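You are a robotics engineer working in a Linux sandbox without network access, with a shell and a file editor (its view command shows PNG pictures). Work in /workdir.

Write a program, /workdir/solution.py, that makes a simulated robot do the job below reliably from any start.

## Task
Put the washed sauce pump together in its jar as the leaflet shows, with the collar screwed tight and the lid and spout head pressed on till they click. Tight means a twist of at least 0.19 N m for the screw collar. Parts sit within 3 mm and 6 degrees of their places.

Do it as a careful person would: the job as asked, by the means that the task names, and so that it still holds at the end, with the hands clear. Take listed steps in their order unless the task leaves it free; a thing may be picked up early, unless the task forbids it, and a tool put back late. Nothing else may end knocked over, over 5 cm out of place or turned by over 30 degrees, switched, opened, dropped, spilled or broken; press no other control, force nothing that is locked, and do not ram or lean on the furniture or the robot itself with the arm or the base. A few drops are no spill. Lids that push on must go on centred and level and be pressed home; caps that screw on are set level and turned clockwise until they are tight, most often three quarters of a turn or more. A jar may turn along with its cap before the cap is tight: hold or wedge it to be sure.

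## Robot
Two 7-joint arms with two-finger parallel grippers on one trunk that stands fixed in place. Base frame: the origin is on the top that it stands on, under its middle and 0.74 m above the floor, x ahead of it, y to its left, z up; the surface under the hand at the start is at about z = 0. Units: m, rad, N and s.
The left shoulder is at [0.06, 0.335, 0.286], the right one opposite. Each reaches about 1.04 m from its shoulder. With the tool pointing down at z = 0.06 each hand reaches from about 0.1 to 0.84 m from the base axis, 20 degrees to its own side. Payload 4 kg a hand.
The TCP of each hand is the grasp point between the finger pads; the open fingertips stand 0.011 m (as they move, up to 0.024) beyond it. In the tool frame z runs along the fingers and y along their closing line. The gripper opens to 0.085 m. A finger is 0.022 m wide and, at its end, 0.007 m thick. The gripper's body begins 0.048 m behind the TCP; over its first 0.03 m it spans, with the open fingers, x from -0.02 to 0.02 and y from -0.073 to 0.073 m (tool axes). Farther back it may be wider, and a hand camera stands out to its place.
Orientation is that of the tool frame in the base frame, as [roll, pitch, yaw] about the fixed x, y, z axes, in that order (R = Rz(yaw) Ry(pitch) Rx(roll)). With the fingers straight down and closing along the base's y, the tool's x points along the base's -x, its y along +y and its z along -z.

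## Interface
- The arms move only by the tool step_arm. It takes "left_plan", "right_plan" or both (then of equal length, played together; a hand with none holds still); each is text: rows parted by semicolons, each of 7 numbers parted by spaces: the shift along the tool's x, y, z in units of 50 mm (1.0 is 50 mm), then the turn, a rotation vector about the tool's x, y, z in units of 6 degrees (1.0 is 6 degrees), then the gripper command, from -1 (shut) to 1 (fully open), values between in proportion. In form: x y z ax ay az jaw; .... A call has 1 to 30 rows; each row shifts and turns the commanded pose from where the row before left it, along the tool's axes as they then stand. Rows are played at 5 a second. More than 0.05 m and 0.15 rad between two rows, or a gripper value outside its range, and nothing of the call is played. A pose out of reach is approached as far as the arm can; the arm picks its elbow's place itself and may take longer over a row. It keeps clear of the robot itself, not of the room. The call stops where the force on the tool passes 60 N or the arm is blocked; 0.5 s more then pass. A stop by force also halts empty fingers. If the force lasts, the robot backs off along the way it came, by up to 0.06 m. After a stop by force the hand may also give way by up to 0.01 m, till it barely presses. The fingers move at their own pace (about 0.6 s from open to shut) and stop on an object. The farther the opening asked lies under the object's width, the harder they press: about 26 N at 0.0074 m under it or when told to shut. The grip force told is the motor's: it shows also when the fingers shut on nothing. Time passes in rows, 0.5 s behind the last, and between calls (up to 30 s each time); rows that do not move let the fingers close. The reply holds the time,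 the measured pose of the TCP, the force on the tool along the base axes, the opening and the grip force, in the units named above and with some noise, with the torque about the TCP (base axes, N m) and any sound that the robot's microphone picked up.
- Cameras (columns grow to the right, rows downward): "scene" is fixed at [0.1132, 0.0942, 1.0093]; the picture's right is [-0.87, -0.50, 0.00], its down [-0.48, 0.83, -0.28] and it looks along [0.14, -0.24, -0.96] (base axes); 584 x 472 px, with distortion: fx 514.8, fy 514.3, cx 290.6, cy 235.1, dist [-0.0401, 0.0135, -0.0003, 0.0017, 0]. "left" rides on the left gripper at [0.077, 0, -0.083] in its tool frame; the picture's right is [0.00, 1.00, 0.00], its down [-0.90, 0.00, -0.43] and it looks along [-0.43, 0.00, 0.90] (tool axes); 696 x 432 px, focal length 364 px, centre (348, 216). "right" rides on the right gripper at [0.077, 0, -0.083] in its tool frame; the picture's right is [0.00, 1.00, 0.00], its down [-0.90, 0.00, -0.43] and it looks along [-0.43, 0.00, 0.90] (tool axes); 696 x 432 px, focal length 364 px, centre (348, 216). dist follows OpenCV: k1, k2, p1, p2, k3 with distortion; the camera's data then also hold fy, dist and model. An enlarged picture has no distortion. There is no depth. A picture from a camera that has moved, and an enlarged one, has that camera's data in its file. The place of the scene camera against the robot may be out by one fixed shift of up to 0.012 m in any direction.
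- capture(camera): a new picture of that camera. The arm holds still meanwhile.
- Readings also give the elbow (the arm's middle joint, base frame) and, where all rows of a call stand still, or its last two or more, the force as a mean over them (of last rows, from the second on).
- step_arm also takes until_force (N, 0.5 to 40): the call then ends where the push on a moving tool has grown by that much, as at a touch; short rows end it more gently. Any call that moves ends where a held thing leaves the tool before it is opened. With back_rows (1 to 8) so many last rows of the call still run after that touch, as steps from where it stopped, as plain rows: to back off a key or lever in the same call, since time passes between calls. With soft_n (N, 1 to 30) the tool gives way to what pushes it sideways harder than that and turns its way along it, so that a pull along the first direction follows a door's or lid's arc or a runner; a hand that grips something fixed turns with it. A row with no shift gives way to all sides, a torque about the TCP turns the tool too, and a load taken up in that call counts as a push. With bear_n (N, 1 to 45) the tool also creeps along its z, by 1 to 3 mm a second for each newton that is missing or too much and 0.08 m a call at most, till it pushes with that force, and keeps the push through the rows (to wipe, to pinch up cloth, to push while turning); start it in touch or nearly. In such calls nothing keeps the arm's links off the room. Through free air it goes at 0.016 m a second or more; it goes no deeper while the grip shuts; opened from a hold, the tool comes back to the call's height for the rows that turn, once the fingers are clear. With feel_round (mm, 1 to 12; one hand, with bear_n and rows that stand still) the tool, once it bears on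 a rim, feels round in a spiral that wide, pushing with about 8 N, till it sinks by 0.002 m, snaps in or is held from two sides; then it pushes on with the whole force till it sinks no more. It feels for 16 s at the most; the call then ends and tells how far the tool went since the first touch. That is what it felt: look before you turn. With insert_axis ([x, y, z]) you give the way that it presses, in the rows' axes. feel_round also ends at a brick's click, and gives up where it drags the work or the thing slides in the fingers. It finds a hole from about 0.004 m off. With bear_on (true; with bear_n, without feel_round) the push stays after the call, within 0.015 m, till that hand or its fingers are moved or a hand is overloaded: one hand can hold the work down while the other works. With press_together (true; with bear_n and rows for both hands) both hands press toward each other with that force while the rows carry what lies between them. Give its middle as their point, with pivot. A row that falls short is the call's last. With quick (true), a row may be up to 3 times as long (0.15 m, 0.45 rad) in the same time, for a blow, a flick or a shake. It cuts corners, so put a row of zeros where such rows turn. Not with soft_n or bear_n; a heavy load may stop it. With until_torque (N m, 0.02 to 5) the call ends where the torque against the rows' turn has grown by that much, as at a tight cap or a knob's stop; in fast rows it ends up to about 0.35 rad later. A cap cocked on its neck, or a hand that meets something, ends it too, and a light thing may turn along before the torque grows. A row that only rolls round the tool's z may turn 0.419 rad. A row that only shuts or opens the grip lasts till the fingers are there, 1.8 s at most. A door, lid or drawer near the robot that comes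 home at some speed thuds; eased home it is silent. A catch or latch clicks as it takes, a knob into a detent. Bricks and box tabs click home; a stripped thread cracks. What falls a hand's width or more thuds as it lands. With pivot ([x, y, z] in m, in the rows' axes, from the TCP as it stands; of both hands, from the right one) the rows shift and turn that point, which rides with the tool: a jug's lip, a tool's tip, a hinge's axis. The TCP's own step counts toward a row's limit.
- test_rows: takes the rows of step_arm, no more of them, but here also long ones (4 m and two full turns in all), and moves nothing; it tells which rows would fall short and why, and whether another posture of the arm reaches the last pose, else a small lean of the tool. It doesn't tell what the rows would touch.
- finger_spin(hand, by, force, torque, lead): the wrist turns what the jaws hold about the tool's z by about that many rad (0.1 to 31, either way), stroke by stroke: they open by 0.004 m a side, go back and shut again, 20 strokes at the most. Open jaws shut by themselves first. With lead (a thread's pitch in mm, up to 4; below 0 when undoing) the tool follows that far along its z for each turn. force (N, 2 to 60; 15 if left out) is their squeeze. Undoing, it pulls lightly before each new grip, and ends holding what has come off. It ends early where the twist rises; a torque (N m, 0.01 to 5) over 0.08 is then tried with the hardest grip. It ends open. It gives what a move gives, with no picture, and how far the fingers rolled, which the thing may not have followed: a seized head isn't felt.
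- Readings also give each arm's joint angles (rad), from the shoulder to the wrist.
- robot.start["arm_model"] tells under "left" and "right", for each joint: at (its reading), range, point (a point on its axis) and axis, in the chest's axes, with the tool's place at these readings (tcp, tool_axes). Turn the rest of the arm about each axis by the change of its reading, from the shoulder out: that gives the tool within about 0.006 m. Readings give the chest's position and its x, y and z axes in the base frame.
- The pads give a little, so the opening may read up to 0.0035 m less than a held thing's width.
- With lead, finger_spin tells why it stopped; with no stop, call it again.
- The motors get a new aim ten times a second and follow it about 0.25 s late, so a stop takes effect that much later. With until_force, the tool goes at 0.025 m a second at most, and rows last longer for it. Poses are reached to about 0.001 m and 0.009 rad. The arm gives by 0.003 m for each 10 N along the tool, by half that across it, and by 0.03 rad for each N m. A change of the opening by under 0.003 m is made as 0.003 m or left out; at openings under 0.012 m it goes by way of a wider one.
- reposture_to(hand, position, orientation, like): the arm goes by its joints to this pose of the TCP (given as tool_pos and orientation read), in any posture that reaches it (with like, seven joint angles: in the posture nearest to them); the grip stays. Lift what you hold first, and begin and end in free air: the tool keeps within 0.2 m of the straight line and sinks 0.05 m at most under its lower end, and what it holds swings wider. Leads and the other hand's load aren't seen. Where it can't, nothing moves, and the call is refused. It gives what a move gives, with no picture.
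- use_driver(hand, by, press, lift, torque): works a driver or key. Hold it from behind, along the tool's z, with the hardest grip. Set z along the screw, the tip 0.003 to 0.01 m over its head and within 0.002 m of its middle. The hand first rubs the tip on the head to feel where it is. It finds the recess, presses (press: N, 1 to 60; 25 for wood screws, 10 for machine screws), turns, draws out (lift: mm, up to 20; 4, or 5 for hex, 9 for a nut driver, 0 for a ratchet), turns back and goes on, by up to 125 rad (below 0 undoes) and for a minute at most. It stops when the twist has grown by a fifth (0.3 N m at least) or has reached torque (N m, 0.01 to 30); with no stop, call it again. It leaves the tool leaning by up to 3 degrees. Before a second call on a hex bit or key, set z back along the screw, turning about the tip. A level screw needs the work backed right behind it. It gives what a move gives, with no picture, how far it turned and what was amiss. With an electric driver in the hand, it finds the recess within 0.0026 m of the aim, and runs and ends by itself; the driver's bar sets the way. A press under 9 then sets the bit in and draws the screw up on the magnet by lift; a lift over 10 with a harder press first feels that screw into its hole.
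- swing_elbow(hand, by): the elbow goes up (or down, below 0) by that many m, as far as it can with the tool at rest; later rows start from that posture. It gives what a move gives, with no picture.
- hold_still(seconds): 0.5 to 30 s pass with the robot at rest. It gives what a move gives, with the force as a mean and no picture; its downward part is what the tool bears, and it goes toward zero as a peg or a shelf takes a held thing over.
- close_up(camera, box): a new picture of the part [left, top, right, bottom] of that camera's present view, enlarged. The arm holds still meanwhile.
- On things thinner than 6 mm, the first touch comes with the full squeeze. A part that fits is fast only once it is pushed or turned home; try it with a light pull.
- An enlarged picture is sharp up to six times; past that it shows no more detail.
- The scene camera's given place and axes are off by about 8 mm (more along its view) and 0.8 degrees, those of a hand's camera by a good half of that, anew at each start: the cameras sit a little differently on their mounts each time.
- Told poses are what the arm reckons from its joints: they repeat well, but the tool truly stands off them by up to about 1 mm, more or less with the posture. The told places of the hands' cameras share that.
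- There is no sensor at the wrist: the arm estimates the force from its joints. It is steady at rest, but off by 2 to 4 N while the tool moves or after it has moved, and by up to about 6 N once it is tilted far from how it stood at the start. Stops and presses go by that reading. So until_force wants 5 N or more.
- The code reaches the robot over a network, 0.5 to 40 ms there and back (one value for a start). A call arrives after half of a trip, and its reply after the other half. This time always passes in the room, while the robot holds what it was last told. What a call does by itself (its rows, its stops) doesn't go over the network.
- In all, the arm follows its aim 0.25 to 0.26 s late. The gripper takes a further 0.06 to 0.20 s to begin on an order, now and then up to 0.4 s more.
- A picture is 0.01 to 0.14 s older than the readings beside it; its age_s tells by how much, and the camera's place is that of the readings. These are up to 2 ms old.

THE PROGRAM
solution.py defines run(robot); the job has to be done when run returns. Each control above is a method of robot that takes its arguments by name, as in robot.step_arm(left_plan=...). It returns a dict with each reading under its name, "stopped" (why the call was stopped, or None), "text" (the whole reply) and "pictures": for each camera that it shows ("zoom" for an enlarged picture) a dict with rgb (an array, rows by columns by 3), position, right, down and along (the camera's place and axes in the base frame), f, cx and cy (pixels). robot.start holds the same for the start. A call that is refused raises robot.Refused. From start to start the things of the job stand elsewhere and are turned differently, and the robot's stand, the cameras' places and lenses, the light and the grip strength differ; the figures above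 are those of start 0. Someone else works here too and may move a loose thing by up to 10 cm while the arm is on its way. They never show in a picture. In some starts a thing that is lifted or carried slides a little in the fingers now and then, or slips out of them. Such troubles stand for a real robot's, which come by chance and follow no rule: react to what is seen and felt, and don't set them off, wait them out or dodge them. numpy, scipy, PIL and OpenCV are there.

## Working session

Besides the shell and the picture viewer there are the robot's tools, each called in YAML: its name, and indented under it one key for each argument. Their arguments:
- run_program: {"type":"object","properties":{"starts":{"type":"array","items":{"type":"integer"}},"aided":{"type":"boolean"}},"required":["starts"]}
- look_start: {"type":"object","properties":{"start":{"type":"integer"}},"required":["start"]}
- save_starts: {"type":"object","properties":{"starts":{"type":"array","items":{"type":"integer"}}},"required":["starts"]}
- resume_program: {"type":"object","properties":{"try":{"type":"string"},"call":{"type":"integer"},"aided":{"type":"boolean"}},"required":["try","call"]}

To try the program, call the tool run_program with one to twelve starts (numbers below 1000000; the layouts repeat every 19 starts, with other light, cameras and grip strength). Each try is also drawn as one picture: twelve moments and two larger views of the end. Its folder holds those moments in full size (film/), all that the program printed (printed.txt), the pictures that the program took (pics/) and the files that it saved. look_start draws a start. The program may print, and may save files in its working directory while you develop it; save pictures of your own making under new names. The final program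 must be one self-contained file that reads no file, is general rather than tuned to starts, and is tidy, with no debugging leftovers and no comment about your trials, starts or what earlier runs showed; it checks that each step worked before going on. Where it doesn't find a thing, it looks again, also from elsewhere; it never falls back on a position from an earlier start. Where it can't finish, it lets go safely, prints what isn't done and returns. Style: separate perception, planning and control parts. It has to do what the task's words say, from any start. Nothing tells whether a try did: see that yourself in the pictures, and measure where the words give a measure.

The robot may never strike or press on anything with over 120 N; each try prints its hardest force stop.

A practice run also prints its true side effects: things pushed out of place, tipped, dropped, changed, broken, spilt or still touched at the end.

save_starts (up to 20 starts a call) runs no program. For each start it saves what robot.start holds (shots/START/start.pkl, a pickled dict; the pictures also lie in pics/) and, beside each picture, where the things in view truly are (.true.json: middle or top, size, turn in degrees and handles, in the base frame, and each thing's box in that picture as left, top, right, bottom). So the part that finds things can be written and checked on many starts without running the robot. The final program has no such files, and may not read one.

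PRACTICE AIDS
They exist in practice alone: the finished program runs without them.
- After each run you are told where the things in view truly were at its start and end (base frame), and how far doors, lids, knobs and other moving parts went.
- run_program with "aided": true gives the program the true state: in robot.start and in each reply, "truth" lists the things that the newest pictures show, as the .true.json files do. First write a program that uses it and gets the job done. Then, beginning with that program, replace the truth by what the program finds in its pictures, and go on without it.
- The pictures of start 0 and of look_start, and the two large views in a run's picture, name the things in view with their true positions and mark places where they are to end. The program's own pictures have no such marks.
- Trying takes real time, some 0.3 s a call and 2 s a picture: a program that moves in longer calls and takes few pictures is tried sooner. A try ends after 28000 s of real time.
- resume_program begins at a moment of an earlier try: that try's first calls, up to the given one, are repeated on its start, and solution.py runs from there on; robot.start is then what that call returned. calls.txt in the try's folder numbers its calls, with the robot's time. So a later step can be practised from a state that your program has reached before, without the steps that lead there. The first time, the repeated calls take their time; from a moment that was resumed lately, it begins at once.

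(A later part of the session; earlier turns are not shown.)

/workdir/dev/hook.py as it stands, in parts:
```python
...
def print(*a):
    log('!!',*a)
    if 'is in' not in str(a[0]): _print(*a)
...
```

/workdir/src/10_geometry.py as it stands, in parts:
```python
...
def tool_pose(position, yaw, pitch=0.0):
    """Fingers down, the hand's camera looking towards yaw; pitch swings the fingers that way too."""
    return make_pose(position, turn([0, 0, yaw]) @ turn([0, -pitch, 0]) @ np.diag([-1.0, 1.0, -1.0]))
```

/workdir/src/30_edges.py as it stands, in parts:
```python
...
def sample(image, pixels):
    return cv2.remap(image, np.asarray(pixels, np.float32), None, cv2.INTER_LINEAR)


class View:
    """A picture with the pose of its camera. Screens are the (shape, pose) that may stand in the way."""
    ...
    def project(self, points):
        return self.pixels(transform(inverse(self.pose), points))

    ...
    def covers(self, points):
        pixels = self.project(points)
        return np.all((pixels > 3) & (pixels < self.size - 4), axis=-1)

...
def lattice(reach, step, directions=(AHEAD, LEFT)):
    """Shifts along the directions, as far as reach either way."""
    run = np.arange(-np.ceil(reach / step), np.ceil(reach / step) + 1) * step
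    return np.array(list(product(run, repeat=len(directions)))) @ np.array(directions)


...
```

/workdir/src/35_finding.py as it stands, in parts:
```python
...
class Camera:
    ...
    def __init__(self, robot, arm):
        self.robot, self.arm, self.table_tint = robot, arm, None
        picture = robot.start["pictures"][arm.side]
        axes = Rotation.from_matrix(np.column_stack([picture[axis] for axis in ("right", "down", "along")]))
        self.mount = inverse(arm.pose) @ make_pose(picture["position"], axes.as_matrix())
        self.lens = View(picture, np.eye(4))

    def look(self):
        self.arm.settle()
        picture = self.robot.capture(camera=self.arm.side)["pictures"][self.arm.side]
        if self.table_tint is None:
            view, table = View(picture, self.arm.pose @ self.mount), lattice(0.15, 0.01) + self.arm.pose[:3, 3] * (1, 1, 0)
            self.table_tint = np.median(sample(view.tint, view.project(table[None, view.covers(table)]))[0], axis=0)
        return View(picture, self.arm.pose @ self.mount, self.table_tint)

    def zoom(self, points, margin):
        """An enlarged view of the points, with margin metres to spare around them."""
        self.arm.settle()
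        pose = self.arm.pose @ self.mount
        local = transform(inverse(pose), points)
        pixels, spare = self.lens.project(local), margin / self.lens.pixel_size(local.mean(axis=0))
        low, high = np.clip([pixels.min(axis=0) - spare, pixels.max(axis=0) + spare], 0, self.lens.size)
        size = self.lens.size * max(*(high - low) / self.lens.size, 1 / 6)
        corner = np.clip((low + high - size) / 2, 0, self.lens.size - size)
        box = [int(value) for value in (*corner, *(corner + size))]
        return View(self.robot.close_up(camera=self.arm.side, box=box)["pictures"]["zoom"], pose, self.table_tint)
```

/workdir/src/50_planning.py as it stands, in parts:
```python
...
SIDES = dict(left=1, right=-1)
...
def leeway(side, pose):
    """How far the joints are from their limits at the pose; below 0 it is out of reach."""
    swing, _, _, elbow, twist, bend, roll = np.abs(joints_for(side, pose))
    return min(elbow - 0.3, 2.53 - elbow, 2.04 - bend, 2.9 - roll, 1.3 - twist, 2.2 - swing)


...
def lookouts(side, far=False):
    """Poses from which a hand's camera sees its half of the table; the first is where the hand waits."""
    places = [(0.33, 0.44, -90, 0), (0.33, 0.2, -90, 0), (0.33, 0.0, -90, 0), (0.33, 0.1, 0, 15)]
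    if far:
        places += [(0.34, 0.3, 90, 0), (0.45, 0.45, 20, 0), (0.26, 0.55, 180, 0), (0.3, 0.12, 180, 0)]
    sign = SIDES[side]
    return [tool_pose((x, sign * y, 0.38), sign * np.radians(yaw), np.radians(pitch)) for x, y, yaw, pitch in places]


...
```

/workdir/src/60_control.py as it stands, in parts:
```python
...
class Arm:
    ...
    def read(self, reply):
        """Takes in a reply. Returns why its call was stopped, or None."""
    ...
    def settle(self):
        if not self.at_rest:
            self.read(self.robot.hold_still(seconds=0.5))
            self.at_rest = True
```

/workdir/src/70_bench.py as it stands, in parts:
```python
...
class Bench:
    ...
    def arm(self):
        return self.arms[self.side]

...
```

```bash
cd /workdir && cat dev/hook.py dev/spy.py dev/show.py dev/build.py dev/lib.py dev/mont.py; ls runs | tail -20
```

```text
# ---- development hooks: logging and comparison with the truth ----
import traceback
_S={}
def _tr(name):
    R=_S['robot']; t=R.T.get(name)
    return t
def _err(name,pose):
    t=_tr(name)
    if t is None or pose is None: return ''
    th=THINGS[name]; c=th.middle(pose)
    if name=='leaflet': c=transform(pose,[0.0965,0,0.1325])
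    e=(c-np.array(t['centre']))*1e3; s=f" err {e[0]:.1f} {e[1]:.1f} {e[2]:.1f} tilt {np.degrees(tilt_of(pose)):.1f}/{t['tilt']}"
    if th.period and name!='spring': s+=f" dyaw {np.degrees(wrap(yaw_of(pose)-np.radians(t['yaw']+(90 if name=='leaflet' else 0)),th.period)):.1f}"
    return s
def _name(thing): return next(n for n,t in THINGS.items() if t is thing)
_depth=[0]; _recs=[]
def _keep(kind,name,view,pose,fit,extra=None):
    sc=[(next((n for n,t in THINGS.items() if t.shape is sh),'fix' if sh in(POST,TRUNK) else 'hand'),p) for sh,p in view.screens]
    _recs.append(dict(kind=kind,name=name,pic=getattr(view,'pic',None),pose=view.pose,f=view.focal,c=view.centre+.5,tt=getattr(view,'tt',0),screens=sc,opening=getattr(view,'opening',None),guess=pose,fit=(fit.pose,fit.support) if fit else None,truth=_tr(name) if name else None,extra=extra))
def _wrap_fit(fn):
    def f(thing,guess,view,*a):
        _depth[0]+=1; t0=_time.process_time()
        try: r=fn(thing,guess,view,*a)
        finally: _depth[0]-=1
        if not _depth[0]:
            n=_name(thing); d=(thing.middle(r.pose)-thing.middle(guess))*1e3
            log(f"   F {fn.__name__} {n} pic {view.pic} sup {r.support:.2f} d {d[0]:.1f} {d[1]:.1f} {d[2]:.1f}{_err(n,r.pose)} cpu {_time.process_time()-t0:.1f}")
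            _keep(fn.__name__,n,view,guess,r,a)
        return r
    return f
def _wrap_quiet(fn,show):
    def f(*a):
        _depth[0]+=1; t0=_time.process_time()
        try: r=fn(*a)
        finally: _depth[0]-=1
        if not _depth[0]: log('   F',fn.__name__,show(a,r),f'cpu {_time.process_time()-t0:.1f}')
        return r
    return f
fit_resting=_wrap_fit(fit_resting); fit_held=_wrap_fit(fit_held); fit_threaded=_wrap_fit(fit_threaded)
scan=_wrap_quiet(scan,lambda a,r:f"{_name(a[0])} views {len(a[2])} "+' ; '.join(f'{x.support:.2f}'+(_err(_name(a[0]),x.pose) or str(x.pose[:3,3])) for x in r[:2]))
rate=_wrap_quiet(rate,lambda a,r:f"{_name(a[0])} "+(f'{r.support:.2f}' if r else '-'))
calibrate=_wrap_quiet(calibrate,lambda a,r:f"n {len(a[2])} sup {r[1].support:.2f} shift {r[0][:3,3]*1e3} rot {rotvec_of(r[0][:3,:3])*1e3}{_err('jar',r[1].pose)}")
face_label=_wrap_quiet(face_label,lambda a,r:f"yaw {np.degrees(yaw_of(r)):.1f} true {(_tr('jar') or {}).get('yaw')}")
_plan=lambda a,r:f"{a[0].name} {r[0].side} pitch {np.arccos(-r[0].tool[2,2]):.2f}/{np.arccos(-r[1][2,2]):.2f} cost {r[0].cost:.2f} open {r[0].opening:.3f} to {r[1][:3,3]}"
plan_insertion=_wrap_quiet(plan_insertion,_plan); plan_righting=_wrap_quiet(plan_righting,_plan)
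_pf=Bench.past_fingers
def _past(self,view):
    view.pic=_S['robot'].npic; view.opening=self.arm.opening; view.tt=self.cameras[self.side].table_tint; v=_pf(self,view)
    if abs(view.focal-self.cameras[self.side].lens.focal)<1: _keep('wide',None,v,None,None,dict(_S['robot'].T))
    return v
Bench.past_fingers=_past
_inst=Assembly.install
def _install(self,part):
    log('==',part.name,f'real {_time.time()-_S["t0"]:.0f} cpu {_time.process_time():.0f}'); _S['robot'].watch=[part.name]; _S['asm']=self
    return _inst(self,part)
Assembly.install=_install
_print=print
def print(*a):
    log('!!',*a)
    if 'is in' not in str(a[0]): _print(*a)
_run=run
def run(robot):
    _S['robot']=R=Spy(robot); _S['t0']=_time.time(); log('== survey')
    try: _run(R)
    except Exception: _print(traceback.format_exc()[-900:]); log(traceback.format_exc())
    log('== end',f'real {_time.time()-_S["t0"]:.0f} cpu {_time.process_time():.0f}')
    pickle.dump(_recs,open('fits.pkl','wb'))
import pickle, time as _time
np.set_printoptions(precision=4, suppress=True, linewidth=200)
NAMES={'sauce jar':'jar','pump barrel':'barrel','valve ball':'ball','pump spring':'spring','pump plunger':'plunger','guide bush':'bush','portion ring':'ring','jar lid':'lid','screw collar':'collar','spout head':'spout','ball rest':'rest','leaflet':'leaflet'}
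LOG=open('log.txt','w')
def log(*a): LOG.write(' '.join(map(str,a))+'\n'); LOG.flush()
class Spy:
    """Logs every call."""
    def __init__(s,robot):
        s._r=robot; s.start=robot.start; s.Refused=robot.Refused; s.T={}; s.n=0; s.npic=0; s.watch=[]; s.note(robot.start); s.t=0; s.h=None; s.side='left'
    def note(s,r):
        t=r.get('truth')
        if t is None: return
        if isinstance(t,dict): t=t.get('things',t)
        for x in t:
            n=NAMES[x['name']]; o=s.T.get(n); s.T[n]=x
            if o and n not in s.watch and (np.linalg.norm(np.subtract(o['centre'],x['centre']))>0.0015 or abs(o['tilt']-x['tilt'])>1 or (n in('jar','lid','spout','collar') and abs(o['yaw']-x['yaw'])>1)):
                log('      ** moved',n,o['centre'],o['yaw'],o['tilt'],'->',x['centre'],x['yaw'],x['tilt'])
    def inhand(s,r):
        n=s.watch[0]; t=r.get('truth'); side=getattr(s,'side','left')
        if t is None: return
        if isinstance(t,dict): t=t.get('things',t)
        t=[x for x in t if NAMES[x['name']]==n]
        if not t: return
        t=t[0]; o=s.T.get(n)
        if r[side+'_grasp_force']>5 and r[side+'_opening']>0.004:
            R=Rotation.from_euler('xyz',r[side+'_orientation']).as_matrix(); h=R.T@(np.array(t['centre'])-r[side+'_tool_pos'])*1e3
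            if getattr(s,'h',None) is not None and (np.linalg.norm(h-s.h[0])>1.9 or (abs(t['tilt']-s.h[1])>1 and n!='ball')): log('      ** slid',n,np.round(h-s.h[0],1),'tilt',s.h[1],t['tilt'],'Fz',r[side+'_force'][2],'z',r[side+'_tool_pos'][2]); s.h=None
            if getattr(s,'h',None) is None: s.h=(h,t['tilt'])
        else:
            s.h=None
            if o and np.linalg.norm(np.subtract(o['centre'],t['centre'])[:2])>0.0025: log('      ** shifted',n,o['centre'],o['yaw'],'->',t['centre'],t['yaw'],t['tilt'],'tool',r[side+'_tool_pos'])
    def __getattr__(s,name):
        def call(**kw):
            s.n+=1
            r=getattr(s._r,name)(**kw)
            if s.watch and name in('step_arm','reposture_to'): s.inhand(r)
            side=kw.get('hand') or ('left' if 'left_plan' in kw else 'right' if 'right_plan' in kw else None)
            if side: s.side=side
            side=getattr(s,'side','left')
            if name not in('capture','close_up','test_rows'):
                extra=[l for l in r['text'].split('\n') if not l.startswith(('left_','right_','chest','time'))]
                opts={k:v for k,v in kw.items() if k not in('left_plan','right_plan','hand','position','orientation','like','seconds')}
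                f=lambda v,k=1,d=1:' '.join(f'{x*k:.{d}f}' for x in v)
                tr=' '.join(f"{n}:{f(s.T[n]['centre'],1e3,0)} y{s.T[n]['yaw']:.0f} t{s.T[n]['tilt']}" for n in s.watch if n in s.T)
                s.note(r)
                tr=' '.join(f"{n}:{f(s.T[n]['centre'],1e3,0)} y{s.T[n]['yaw']:.0f} t{s.T[n]['tilt']}" for n in s.watch if n in s.T)
                log(f"  {s.n} {name[:4]} {side[0]} t{r['time']:.1f} p {f(r[side+'_tool_pos'],1e3)} F {f(r[side+'_force'])} Tz {r[side+'_ft_torque'][2]:.3f} w {r[side+'_opening']*1e3:.1f} g {r[side+'_grasp_force']:.0f}",opts or '',tr,'STOP '+r['stopped'] if r['stopped'] else '',' | '.join(extra))
            else: s.note(r); s.npic=s.n
            return r
        return call
import sys,re,glob
# show.py run start [section-regex] [line-regex]
f=glob.glob(f'/workdir/runs/*{sys.argv[1]}_start{sys.argv[2]}/log.txt')[0]
sec=sys.argv[3] if len(sys.argv)>3 else '.'; pat=sys.argv[4] if len(sys.argv)>4 else '.'
on=sec=='.'
for l in open(f):
    if l.startswith('=='): on=bool(re.search(sec,l))
    l=re.sub(r"(left|right) joints allow a turn about the tool's z of: \[[^\]]*\]( \| )?",'',l.rstrip())
    l=re.sub(r"stopped in row \d+ \((left|right) hand\): the force on the tool changed by as much as was asked;[^|]*",'touch ',l)
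    if on and (re.search(pat,l) or l.startswith('==')): print(l[:330])
import glob,sys
# build.py [extra files...] -> solution.py
parts=[open(f).read() for f in sorted(glob.glob('/workdir/src/*.py'))]+[open(f).read() for f in sys.argv[1:]]
src='\n\n\n'.join(p.strip('\n') for p in parts)+'\n'
compile(src,'solution.py','exec')
open('/workdir/solution.py','w').write(src)
print(len(src.split('\n')),'lines')
import glob,pickle,sys,time,json,os
_src=''.join(open(f).read() for f in sorted(glob.glob('/workdir/src/*.py')))
exec(compile(_src,'all','exec'))
np.set_printoptions(precision=4, suppress=True, linewidth=200)
NAMES={'sauce jar':'jar','pump barrel':'barrel','valve ball':'ball','pump spring':'spring','pump plunger':'plunger','guide bush':'bush','portion ring':'ring','jar lid':'lid','screw collar':'collar','spout head':'spout','ball rest':'rest','leaflet':'leaflet'}
def true_pose(t):
    n=NAMES[t['name']]; c=np.array(t['centre'],float); yaw=np.radians(t['yaw'])
    P=upright(c[0],c[1],0,yaw)
    if n=='spout': P=P@upright(0,0.036)
    if n=='leaflet': P=P@upright(0,0,0,np.pi/2)@upright(-0.0965,0)
    return P
def load(s,run='006'):
    T,recs=pickle.load(open(glob.glob(f'/workdir/runs/{run}_start{s}/recs.pkl')[0],'rb'))
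    for r in recs: r['rgb']=cv2.imdecode(r['rgb'],1)
    return {NAMES[k]:true_pose(v) for k,v in T.items()},recs
def loadpic(f):
    p=json.load(open(f[:-4]+'.json')); p['rgb']=cv2.imread(f)[...,::-1].copy(); return p
def draw(view,items,scale=1,gain=1.0,spacing=1.2e-3):
    im=np.clip(view.rgb[...,::-1]*gain,0,255).astype(np.uint8).copy()
    if scale!=1: im=cv2.resize(im,None,fx=scale,fy=scale,interpolation=cv2.INTER_CUBIC)
    for shape,pose in items:
        m=match_edges(shape,pose,view,0.4e-3,spacing)
        if not len(m.points): continue
        px=(view.project(transform(pose,m.points))+0.5)*scale-0.5
        for p,w in zip(px,m.weights):
            cv2.circle(im,tuple(np.rint(p*16).astype(int)),12,(0,255,0) if w>0.4 else (255,0,255),-1,cv2.LINE_AA,4)
    return im
def tile(ims,cols):
    ims=list(ims); H=max(i.shape[0] for i in ims);W=max(i.shape[1] for i in ims)
    ims=[cv2.copyMakeBorder(i,0,H-i.shape[0],0,W-i.shape[1],0) for i in ims]
    while len(ims)%cols: ims.append(np.zeros_like(ims[0]))
    return np.vstack([np.hstack(ims[i:i+cols]) for i in range(0,len(ims),cols)])

a_=0.4458
MOUNT0=make_pose([0.077,0,-0.083],np.column_stack([[0,1,0],[-np.cos(a_),0,-np.sin(a_)],[-np.sin(a_),0,np.cos(a_)]]))
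import sys,glob,cv2,numpy as np
# mont.py out cols scale crop files...
out,cols,scale,crop=sys.argv[1],int(sys.argv[2]),float(sys.argv[3]),int(sys.argv[4])
ims=[]
for f in sys.argv[5:]:
    im=cv2.imread(f)
    if crop: im=im[:,crop:-crop]
    im=cv2.resize(im,None,fx=scale,fy=scale,interpolation=cv2.INTER_AREA)
    cv2.putText(im,f.split('/')[-1][:-4],(3,12),0,0.45,(0,255,255),1)
    ims.append(im)
H=max(i.shape[0] for i in ims);W=max(i.shape[1] for i in ims)
ims=[cv2.copyMakeBorder(i,0,H-i.shape[0],0,W-i.shape[1],0) for i in ims]
while len(ims)%cols: ims.append(np.zeros_like(ims[0]))
cv2.imwrite(out,np.vstack([np.hstack(ims[i:i+cols]) for i in range(0,len(ims),cols)]))
008_start12
008_start3
009_start0
009_start1
009_start10
009_start11
009_start13
009_start2
009_start4
009_start5
009_start6
009_start7
009_start8
009_start9
010_start1
011_start1
012_start1
013_start1
014_start30
014_start31
```

```bash
cd /workdir && export OMP_NUM_THREADS=1 && cat > dev/t16.py <<'E'
exec(open('/workdir/dev/lib.py').read())
for x,y,yaw,p in [(0.45,0.45,20,0),(0.45,0.45,60,0),(0.45,0.45,90,0),(0.5,0.4,90,0),(0.5,0.3,-90,0),(0.45,0.45,-20,0),(0.45,0.45,45,0),(0.33,0.44,-90,0),(0.33,0.2,-90,0),(0.33,0,-90,0),(0.33,0.1,0,15),(0.34,0.3,90,0),(0.26,0.55,180,0),(0.3,0.12,180,0)]:
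    print(x,y,yaw,[round(leeway(s,tool_pose((x,SIDES[s]*y,0.38),SIDES[s]*np.radians(yaw),np.radians(p))),2) for s in SIDES])
E
python3 dev/t16.py
```

```text
0.45 0.45 20 [np.float64(-0.18), np.float64(-0.18)]
0.45 0.45 60 [np.float64(0.49), np.float64(0.49)]
0.45 0.45 90 [np.float64(0.49), np.float64(0.49)]
0.5 0.4 90 [np.float64(0.46), np.float64(0.46)]
0.5 0.3 -90 [np.float64(0.46), np.float64(0.46)]
0.45 0.45 -20 [np.float64(0.39), np.float64(0.39)]
0.45 0.45 45 [np.float64(0.26), np.float64(0.26)]
0.33 0.44 -90 [np.float64(0.52), np.float64(0.52)]
0.33 0.2 -90 [np.float64(0.52), np.float64(0.52)]
0.33 0 -90 [np.float64(0.44), np.float64(0.44)]
0.33 0.1 0 [np.float64(0.69), np.float64(0.69)]
0.34 0.3 90 [np.float64(0.52), np.float64(0.52)]
0.26 0.55 180 [np.float64(0.52), np.float64(0.52)]
0.3 0.12 180 [np.float64(0.52), np.float64(0.52)]
```

```bash
cd /workdir && sed -i 's/(0.45, 0.45, 20, 0)/(0.48, 0.45, 60, 0)/' src/50_planning.py && python3 dev/build.py dev/spy.py dev/hook.py
```

```text
1702 lines
```

run_program:
  starts: [30,31]
  aided: true

```text
start 30: the program ran to its end; ended at 115 s after 43 calls; force stops 0; side effects: none; picture: runs/015_start30/film.png
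truly, at the start (base frame, m): sauce jar middle [0.205, 0.094, 0.05], turned 9.0 degrees; pump barrel middle [0.326, -0.196, 0.061], turned -163.0 degrees; valve ball middle [0.425, -0.14, 0.009], turned -142.0 degrees; pump spring middle [0.095, -0.201, 0.029], turned -164.0 degrees; pump plunger middle [0.4, -0.204, 0.048], turned -77.0 degrees; guide bush middle [0.396, -0.052, 0.009], turned -80.0 degrees; portion ring middle [0.467, 0.027, 0.008], turned 123.0 degrees; jar lid middle [0.243, 0.316, 0.017], turned 160.0 degrees; screw collar middle [0.437, 0.205, 0.018], turned 78.0 degrees; spout head middle [0.38, 0.081, 0.016], turned -33.0 degrees; leaflet middle [0.638, 0.055, 0.133], turned -90.0 degrees; ball rest middle [0.259, -0.085, 0.01], turned -90.0 degrees
truly, at the end (base frame, m): sauce jar middle [0.205, 0.094, 0.05], turned 9.0 degrees; pump barrel middle [0.326, -0.196, 0.061], turned -163.0 degrees; valve ball middle [0.425, -0.14, 0.009], turned -142.0 degrees; pump spring middle [0.095, -0.201, 0.029], turned -164.0 degrees; pump plunger middle [0.4, -0.204, 0.048], turned -77.0 degrees; guide bush middle [0.396, -0.052, 0.009], turned -80.0 degrees; portion ring middle [0.467, 0.027, 0.008], turned 123.0 degrees; jar lid middle [0.243, 0.316, 0.017], turned 160.0 degrees; screw collar middle [0.437, 0.205, 0.018], turned 78.0 degrees; spout head middle [0.38, 0.081, 0.016], turned -33.0 degrees; ball rest middle [0.259, -0.085, 0.01], turned -90.0 degrees
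"solution.py", line 1307, in survey
    jar_views += self.calibrate_camera()
                 ~~~~~~~~~~~~~~~~~~~~~^^
  File "solution.py", line 1319, in calibrate_camera
    views.append(self.zoom("jar", self.poses["jar"], 0.02))
                 ~~~~~~~~~^^^^^^^^^^^^^^^^^^^^^^^^^^^^^^^^
  File "solution.py", line 1222, in zoom
    view = self.past_fingers(camera.zoom(points[open_to_view] if open_to_view.any() else points, margin))
                             ~~~~~~~~~~~^^^^^^^^^^^^^^^^^^^^^^^^^^^^^^^^^^^^^^^^^^^^^^^^^^^^^^^^^^^^^^^^
  File "solution.py", line 844, in zoom
    return View(self.robot.close_up(camera=self.arm.side, box=box)["pictures"]["zoom"], pose, self.table_tint)
  File "solution.py", line 484, in __init__
    self.tint = tint_of(self.rgb) - table_tint
                ~~~~~~~~~~~~~~~~~~^~~~~~~~~~~~
TypeError: unsupported operand type(s) for -: 'float' and 'NoneType'

start 31: the program ran to its end; ended at 120 s after 43 calls; force stops 0; side effects: none; picture: runs/015_start31/film.png
truly, at the start (base frame, m): sauce jar middle [0.457, 0.086, 0.05], turned -3.0 degrees; pump barrel middle [0.385, -0.377, 0.061], turned 55.0 degrees; valve ball middle [0.448, -0.327, 0.009], turned 109.0 degrees; pump spring middle [0.319, 0.141, 0.029], turned -136.0 degrees; pump plunger middle [0.293, -0.173, 0.048], turned 34.0 degrees; guide bush middle [0.383, -0.134, 0.009], turned -9.0 degrees; portion ring middle [0.474, -0.116, 0.008], turned -107.0 degrees; jar lid middle [0.232, 0.274, 0.017], turned -3.0 degrees; screw collar middle [0.307, 0.388, 0.018], turned -167.0 degrees; spout head middle [0.397, 0.241, 0.016], turned -141.0 degrees; ball rest middle [0.309, -0.085, 0.01], turned -90.0 degrees; leaflet middle [0.665, 0.047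, 0.133], turned -88.0 degrees
truly, at the end (base frame, m): sauce jar middle [0.457, 0.086, 0.05], turned -3.0 degrees; pump barrel middle [0.385, -0.377, 0.061], turned 55.0 degrees; valve ball middle [0.448, -0.327, 0.009], turned 109.0 degrees; pump spring middle [0.319, 0.141, 0.029], turned -136.0 degrees; pump plunger middle [0.293, -0.173, 0.048], turned 34.0 degrees; guide bush middle [0.383, -0.134, 0.009], turned -9.0 degrees; portion ring middle [0.474, -0.116, 0.008], turned -107.0 degrees; jar lid middle [0.232, 0.274, 0.017], turned -3.0 degrees; screw collar middle [0.307, 0.388, 0.018], turned -167.0 degrees; spout head middle [0.397, 0.241, 0.016], turned -141.0 degrees; ball rest middle [0.309, -0.085, 0.01], turned -90.0 degrees; leaflet middle [0.665, 0.047, 0.133], turned -88.0 degrees
"solution.py", line 1307, in survey
    jar_views += self.calibrate_camera()
                 ~~~~~~~~~~~~~~~~~~~~~^^
  File "solution.py", line 1319, in calibrate_camera
    views.append(self.zoom("jar", self.poses["jar"], 0.02))
                 ~~~~~~~~~^^^^^^^^^^^^^^^^^^^^^^^^^^^^^^^^
  File "solution.py", line 1222, in zoom
    view = self.past_fingers(camera.zoom(points[open_to_view] if open_to_view.any() else points, margin))
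                             ~~~~~~~~~~~^^^^^^^^^^^^^^^^^^^^^^^^^^^^^^^^^^^^^^^^^^^^^^^^^^^^^^^^^^^^^^^^
  File "solution.py", line 844, in zoom
    return View(self.robot.close_up(camera=self.arm.side, box=box)["pictures"]["zoom"], pose, self.table_tint)
  File "solution.py", line 484, in __init__
    self.tint = tint_of(self.rgb) - table_tint
                ~~~~~~~~~~~~~~~~~~^~~~~~~~~~~~
TypeError: unsupported operand type(s) for -: 'float' and 'NoneType'
```

```bash
cd /workdir && python3 - <<'E'
s=open('src/35_finding.py').read()
old=s[s.index('    def look(self):'):s.index('    def zoom(self, points')]
new='''    def capture(self):
        self.arm.settle()
        return self.robot.capture(camera=self.arm.side)["pictures"][self.arm.side]

    @cached_property
    def table_tint(self):
        """How the table under the hand looks to this camera."""
        view = View(self.capture(), self.arm.pose @ self.mount)
        table = lattice(0.15, 0.01) + self.arm.pose[:3, 3] * (1, 1, 0)
        return np.median(sample(view.tint, view.project(table[None, view.covers(table)]))[0], axis=0)

    def look(self):
        return View(self.capture(), self.arm.pose @ self.mount, self.table_tint)

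'''
s=s.replace(old,new).replace("self.robot, self.arm, self.table_tint = robot, arm, None","self.robot, self.arm = robot, arm")
open('src/35_finding.py','w').write(s)
E
python3 dev/show.py 015 30 | cut -c1-200; ls runs/015_start30/pics | head -30; head -20 runs/015_start30/calls.txt | cut -c1-200
```

```text
== survey
  1 repo r t11.5 p 330.2 -440.0 379.7 F 0.7 -0.5 -0.1 Tz -0.070 w 85.1 g 0
  2 repo l t23.1 p 330.3 439.8 379.7 F -0.5 0.2 -0.8 Tz -0.100 w 85.1 g 0
  3 hold l t24.1 p 330.3 439.8 379.7 F -0.5 0.3 -0.8 Tz -0.090 w 85.1 g 0
   F scan jar views 1 0.62 err -7.1 -1.0 0.4 tilt 0.1/0 dyaw 0.6 ; 0.22 err 39.5 205.3 0.0 tilt 0.0/0 dyaw -24.7 cpu 1.1
  5 repo l t29.5 p 198.1 92.7 319.8 F -0.3 0.5 -0.1 Tz -0.160 w 85.1 g 0
  6 hold l t30.6 p 197.9 92.8 319.8 F -0.4 0.5 0.0 Tz -0.160 w 85.1 g 0
   F fit_resting jar pic 7 sup 0.58 d 15.3 2.1 0.3 err 8.3 1.0 0.7 tilt 0.1/0 dyaw 0.5 cpu 0.2
  8 repo l t37.4 p 115.5 116.2 320.8 F -1.1 -0.8 0.2 Tz -0.160 w 85.1 g 0
  9 hold l t38.4 p 115.4 115.9 320.7 F -1.1 -0.7 0.2 Tz -0.160 w 85.1 g 0
  11 repo l t43.2 p 190.4 -2.0 320.5 F -0.7 1.0 1.2 Tz 0.030 w 85.1 g 0
  12 hold l t44.3 p 190.3 -2.1 320.6 F -0.6 1.1 1.2 Tz 0.030 w 85.1 g 0
  14 repo l t48.5 p 311.4 75.2 320.5 F -1.9 0.4 0.0 Tz -0.180 w 85.1 g 0
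  15 hold l t49.5 p 311.3 75.0 320.5 F -2.0 0.5 0.1 Tz -0.180 w 85.1 g 0
  17 repo l t54.3 p 235.1 192.4 320.8 F -0.1 0.4 -0.9 Tz -0.210 w 85.1 g 0
  18 hold l t55.3 p 235.2 192.3 320.6 F 0.0 0.4 -0.9 Tz -0.220 w 85.1 g 0
  20 repo l t57.0 p 213.1 95.2 320.0 F -0.2 0.2 -0.5 Tz -0.170 w 85.1 g 0
  21 step l t58.6 p 213.6 95.0 170.6 F -0.5 -0.4 0.5 Tz -0.080 w 85.1 g 0    
  22 hold l t59.6 p 213.4 95.3 170.1 F -0.5 -0.1 0.5 Tz -0.060 w 85.1 g 0
  24 step l t61.2 p 213.1 94.9 319.9 F -0.5 -0.4 -0.6 Tz -0.160 w 85.1 g 0    
  25 repo l t66.3 p 213.3 95.2 320.0 F -1.1 0.6 0.6 Tz -0.200 w 85.1 g 0
  26 step l t67.8 p 213.1 94.9 169.9 F -0.9 0.7 -0.2 Tz -0.150 w 85.1 g 0    
  27 hold l t68.9 p 213.2 95.0 170.3 F -0.4 0.4 0.1 Tz -0.210 w 85.1 g 0
  29 step l t70.5 p 213.3 95.3 319.7 F -1.1 0.7 0.4 Tz -0.110 w 85.1 g 0    
  30 repo l t75.8 p 213.8 95.2 319.7 F -1.0 1.0 0.5 Tz -0.050 w 85.1 g 0
  31 step l t77.3 p 213.5 95.0 170.3 F -0.7 0.4 0.8 Tz -0.150 w 85.1 g 0    
  32 hold l t78.3 p 213.4 95.1 170.7 F -0.6 0.5 0.5 Tz -0.110 w 85.1 g 0
  34 step l t79.9 p 212.7 95.9 320.2 F -1.1 0.6 -0.6 Tz -0.290 w 85.1 g 0    
  35 repo l t85.0 p 213.5 95.3 319.6 F -0.8 0.7 0.6 Tz -0.260 w 85.1 g 0
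  36 step l t86.6 p 213.5 95.9 170.3 F -0.5 -0.3 0.7 Tz -0.050 w 85.1 g 0    
  37 hold l t87.6 p 213.5 95.9 170.7 F -0.6 -0.3 0.5 Tz -0.040 w 85.1 g 0
   F calibrate n 8 sup 0.74 shift [6.1721 1.4525 5.6513] rot [-1.7202  3.3908  2.3834] err 0.3 0.6 0.7 tilt 0.0/0 dyaw 0.4 cpu 3.9
  39 step l t93.1 p 212.8 96.0 319.8 F -0.5 0.7 -0.6 Tz -0.160 w 85.1 g 0    
  40 repo l t104.0 p 329.6 440.0 379.9 F -1.1 -0.1 1.1 Tz -0.120 w 85.1 g 0
  41 repo r t114.2 p 115.1 50.6 320.3 F 1.1 -1.7 0.0 Tz -0.080 w 85.1 g 0
  42 hold r t115.3 p 115.3 50.5 320.4 F 1.0 -1.8 0.0 Tz -0.090 w 85.1 g 0
Traceback (most recent call last):
  File "solution.py", line 1698, in run
    try: _run(R)
         ~~~~^^^
  File "solution.py", line 1572, in run
    bench.survey()
    ~~~~~~~~~~~~^^
  File "solution.py", line 1307, in survey
    jar_views += self.calibrate_camera()
                 ~~~~~~~~~~~~~~~~~~~~~^^
  File "solution.py", line 1319, in calibrate_camera
    views.append(self.zoom("jar", self.poses["jar"], 0.02))
                 ~~~~~~~~~^^^^^^^^^^^^^^^^^^^^^^^^^^^^^^^^
  File "solution.py", line 1222, in zoom
    view = self.past_fingers(camera.zoom(points[open_to_view] if open_to_view.any() else points, margin))
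                             ~~~~~~~~~~~^^^^^^^^^^^^^^^^^^^^^^^^^^^^^^^^^^^^^^^^^^^^^^^^^^^^^^^^^^^^^^^^
  File "solution.py", line 844, in zoom
    return View(self.robot.close_up(camera=self.arm.side, box=box)["pictures"]["zoom"], pose, self.table_tint)
  File "solution.py", line 484, in __init__
    self.tint = tint_of(self.rgb) - table_tint
                ~~~~~~~~~~~~~~~~~~^~~~~~~~~~~~
TypeError: unsupported operand type(s) for -: 'float' and 'NoneType'
== end real 36 cpu 6
000_left.json
000_left.png
000_right.json
000_right.png
000_scene.json
000_scene.png
006_left.json
006_left.png
010_zoom.json
010_zoom.png
014_zoom.json
014_zoom.png
018_zoom.json
018_zoom.png
022_zoom.json
022_zoom.png
026_zoom.json
026_zoom.png
031_zoom.json
031_zoom.png
037_zoom.json
037_zoom.png
043_zoom.json
043_zoom.png
049_zoom.json
049_zoom.png
057_zoom.json
057_zoom.png
1 11.5 s reposture_to
2 23.1 s reposture_to
3 24.1 s hold_still
4 24.1 s capture
5 29.5 s reposture_to
6 30.6 s hold_still
7 30.6 s close_up
8 37.4 s reposture_to
9 38.4 s hold_still
10 38.4 s close_up
11 43.2 s reposture_to
12 44.3 s hold_still
13 44.3 s close_up
14 48.5 s reposture_to
15 49.5 s hold_still
16 49.5 s close_up
17 54.3 s reposture_to
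18 55.3 s hold_still
19 55.3 s close_up
20 57.0 s reposture_to
```

```bash
cd /workdir && python3 dev/build.py dev/spy.py dev/hook.py
```

```text
1708 lines
```

run_program:
  starts: [30,31]
  aided: true

```text
start 30: the program ran to its end; ended at 1041 s after 684 calls; force stops 0; side effects: none; picture: runs/016_start30/film.png
truly, at the start (base frame, m): sauce jar middle [0.205, 0.094, 0.05], turned 9.0 degrees; pump barrel middle [0.326, -0.196, 0.061], turned -163.0 degrees; valve ball middle [0.425, -0.14, 0.009], turned -142.0 degrees; pump spring middle [0.095, -0.201, 0.029], turned -164.0 degrees; pump plunger middle [0.4, -0.204, 0.048], turned -77.0 degrees; guide bush middle [0.396, -0.052, 0.009], turned -80.0 degrees; portion ring middle [0.467, 0.027, 0.008], turned 123.0 degrees; jar lid middle [0.243, 0.316, 0.017], turned 160.0 degrees; screw collar middle [0.437, 0.205, 0.018], turned 78.0 degrees; spout head middle [0.38, 0.081, 0.016], turned -33.0 degrees; leaflet middle [0.638, 0.055, 0.133], turned -90.0 degrees; ball rest middle [0.259, -0.085, 0.01], turned -90.0 degrees
truly, at the end (base frame, m): sauce jar middle [0.205, 0.094, 0.05], turned 9.0 degrees; pump barrel middle [0.205, 0.094, 0.075], turned -137.0 degrees; valve ball middle [0.425, -0.14, 0.009], turned -142.0 degrees; pump spring middle [0.095, -0.201, 0.029], turned -164.0 degrees; pump plunger middle [0.4, -0.204, 0.048], turned -77.0 degrees; guide bush middle [0.396, -0.052, 0.009], turned -80.0 degrees; portion ring middle [0.467, 0.027, 0.008], turned 123.0 degrees; jar lid middle [0.205, 0.094, 0.109], turned 99.0 degrees; screw collar middle [0.437, 0.205, 0.018], turned 78.0 degrees; spout head middle [0.38, 0.081, 0.016], turned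 -33.0 degrees
lid: it is no longer where it was seen
barrel: it is not between the fingers
solution.py:1684: RuntimeWarning: invalid value encountered in arccos
  _plan=lambda a,r:f"{a[0].name} {r[0].side} pitch {np.arccos(-r[0].tool[2,2]):.2f}/{np.arccos(-r[1][2,2]):.2f} cost {r[0].cost:.2f} open {r[0].opening:.3f} to {r[1][:3,3]}"
barrel: stopped in row 9 (left hand): the held thing left the tool; the commanded pose is now the measured one
barrel: stopped in row 6 (left hand): the held thing left the tool; the commanded pose is now the measured one
Stopped: the barrel would not go in. Not put in: barrel, ball, spring, plunger, bush, collar, ring, spout.

start 31: the program ran to its end; ended at 1058 s after 690 calls; force stops 0; side effects: none; picture: runs/016_start31/film.png
truly, at the start (base frame, m): sauce jar middle [0.457, 0.086, 0.05], turned -3.0 degrees; pump barrel middle [0.385, -0.377, 0.061], turned 55.0 degrees; valve ball middle [0.448, -0.327, 0.009], turned 109.0 degrees; pump spring middle [0.319, 0.141, 0.029], turned -136.0 degrees; pump plunger middle [0.293, -0.173, 0.048], turned 34.0 degrees; guide bush middle [0.383, -0.134, 0.009], turned -9.0 degrees; portion ring middle [0.474, -0.116, 0.008], turned -107.0 degrees; jar lid middle [0.232, 0.274, 0.017], turned -3.0 degrees; screw collar middle [0.307, 0.388, 0.018], turned -167.0 degrees; spout head middle [0.397, 0.241, 0.016], turned -141.0 degrees; ball rest middle [0.309, -0.085, 0.01], turned -90.0 degrees; leaflet middle [0.665, 0.047, 0.133], turned -88.0 degrees
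truly, at the end (base frame, m): sauce jar middle [0.457, 0.086, 0.05], turned -3.0 degrees; pump barrel middle [0.457, 0.086, 0.075], turned 119.0 degrees; valve ball middle [0.448, -0.327, 0.009], turned 109.0 degrees; pump spring middle [0.319, 0.141, 0.029], turned -136.0 degrees; pump plunger middle [0.293, -0.173, 0.048], turned 34.0 degrees; guide bush middle [0.383, -0.134, 0.009], turned -9.0 degrees; portion ring middle [0.474, -0.116, 0.008], turned -107.0 degrees; jar lid middle [0.457, 0.086, 0.109], turned -3.0 degrees; screw collar middle [0.307, 0.388, 0.018], turned -167.0 degrees; spout head middle [0.397, 0.241, 0.016], turned -141.0 degrees
solution.py:1684: RuntimeWarning: invalid value encountered in arccos
  _plan=lambda a,r:f"{a[0].name} {r[0].side} pitch {np.arccos(-r[0].tool[2,2]):.2f}/{np.arccos(-r[1][2,2]):.2f} cost {r[0].cost:.2f} open {r[0].opening:.3f} to {r[1][:3,3]}"
Stopped: the barrel would not go in. Not put in: barrel, ball, spring, plunger, bush, collar, ring, spout.
```

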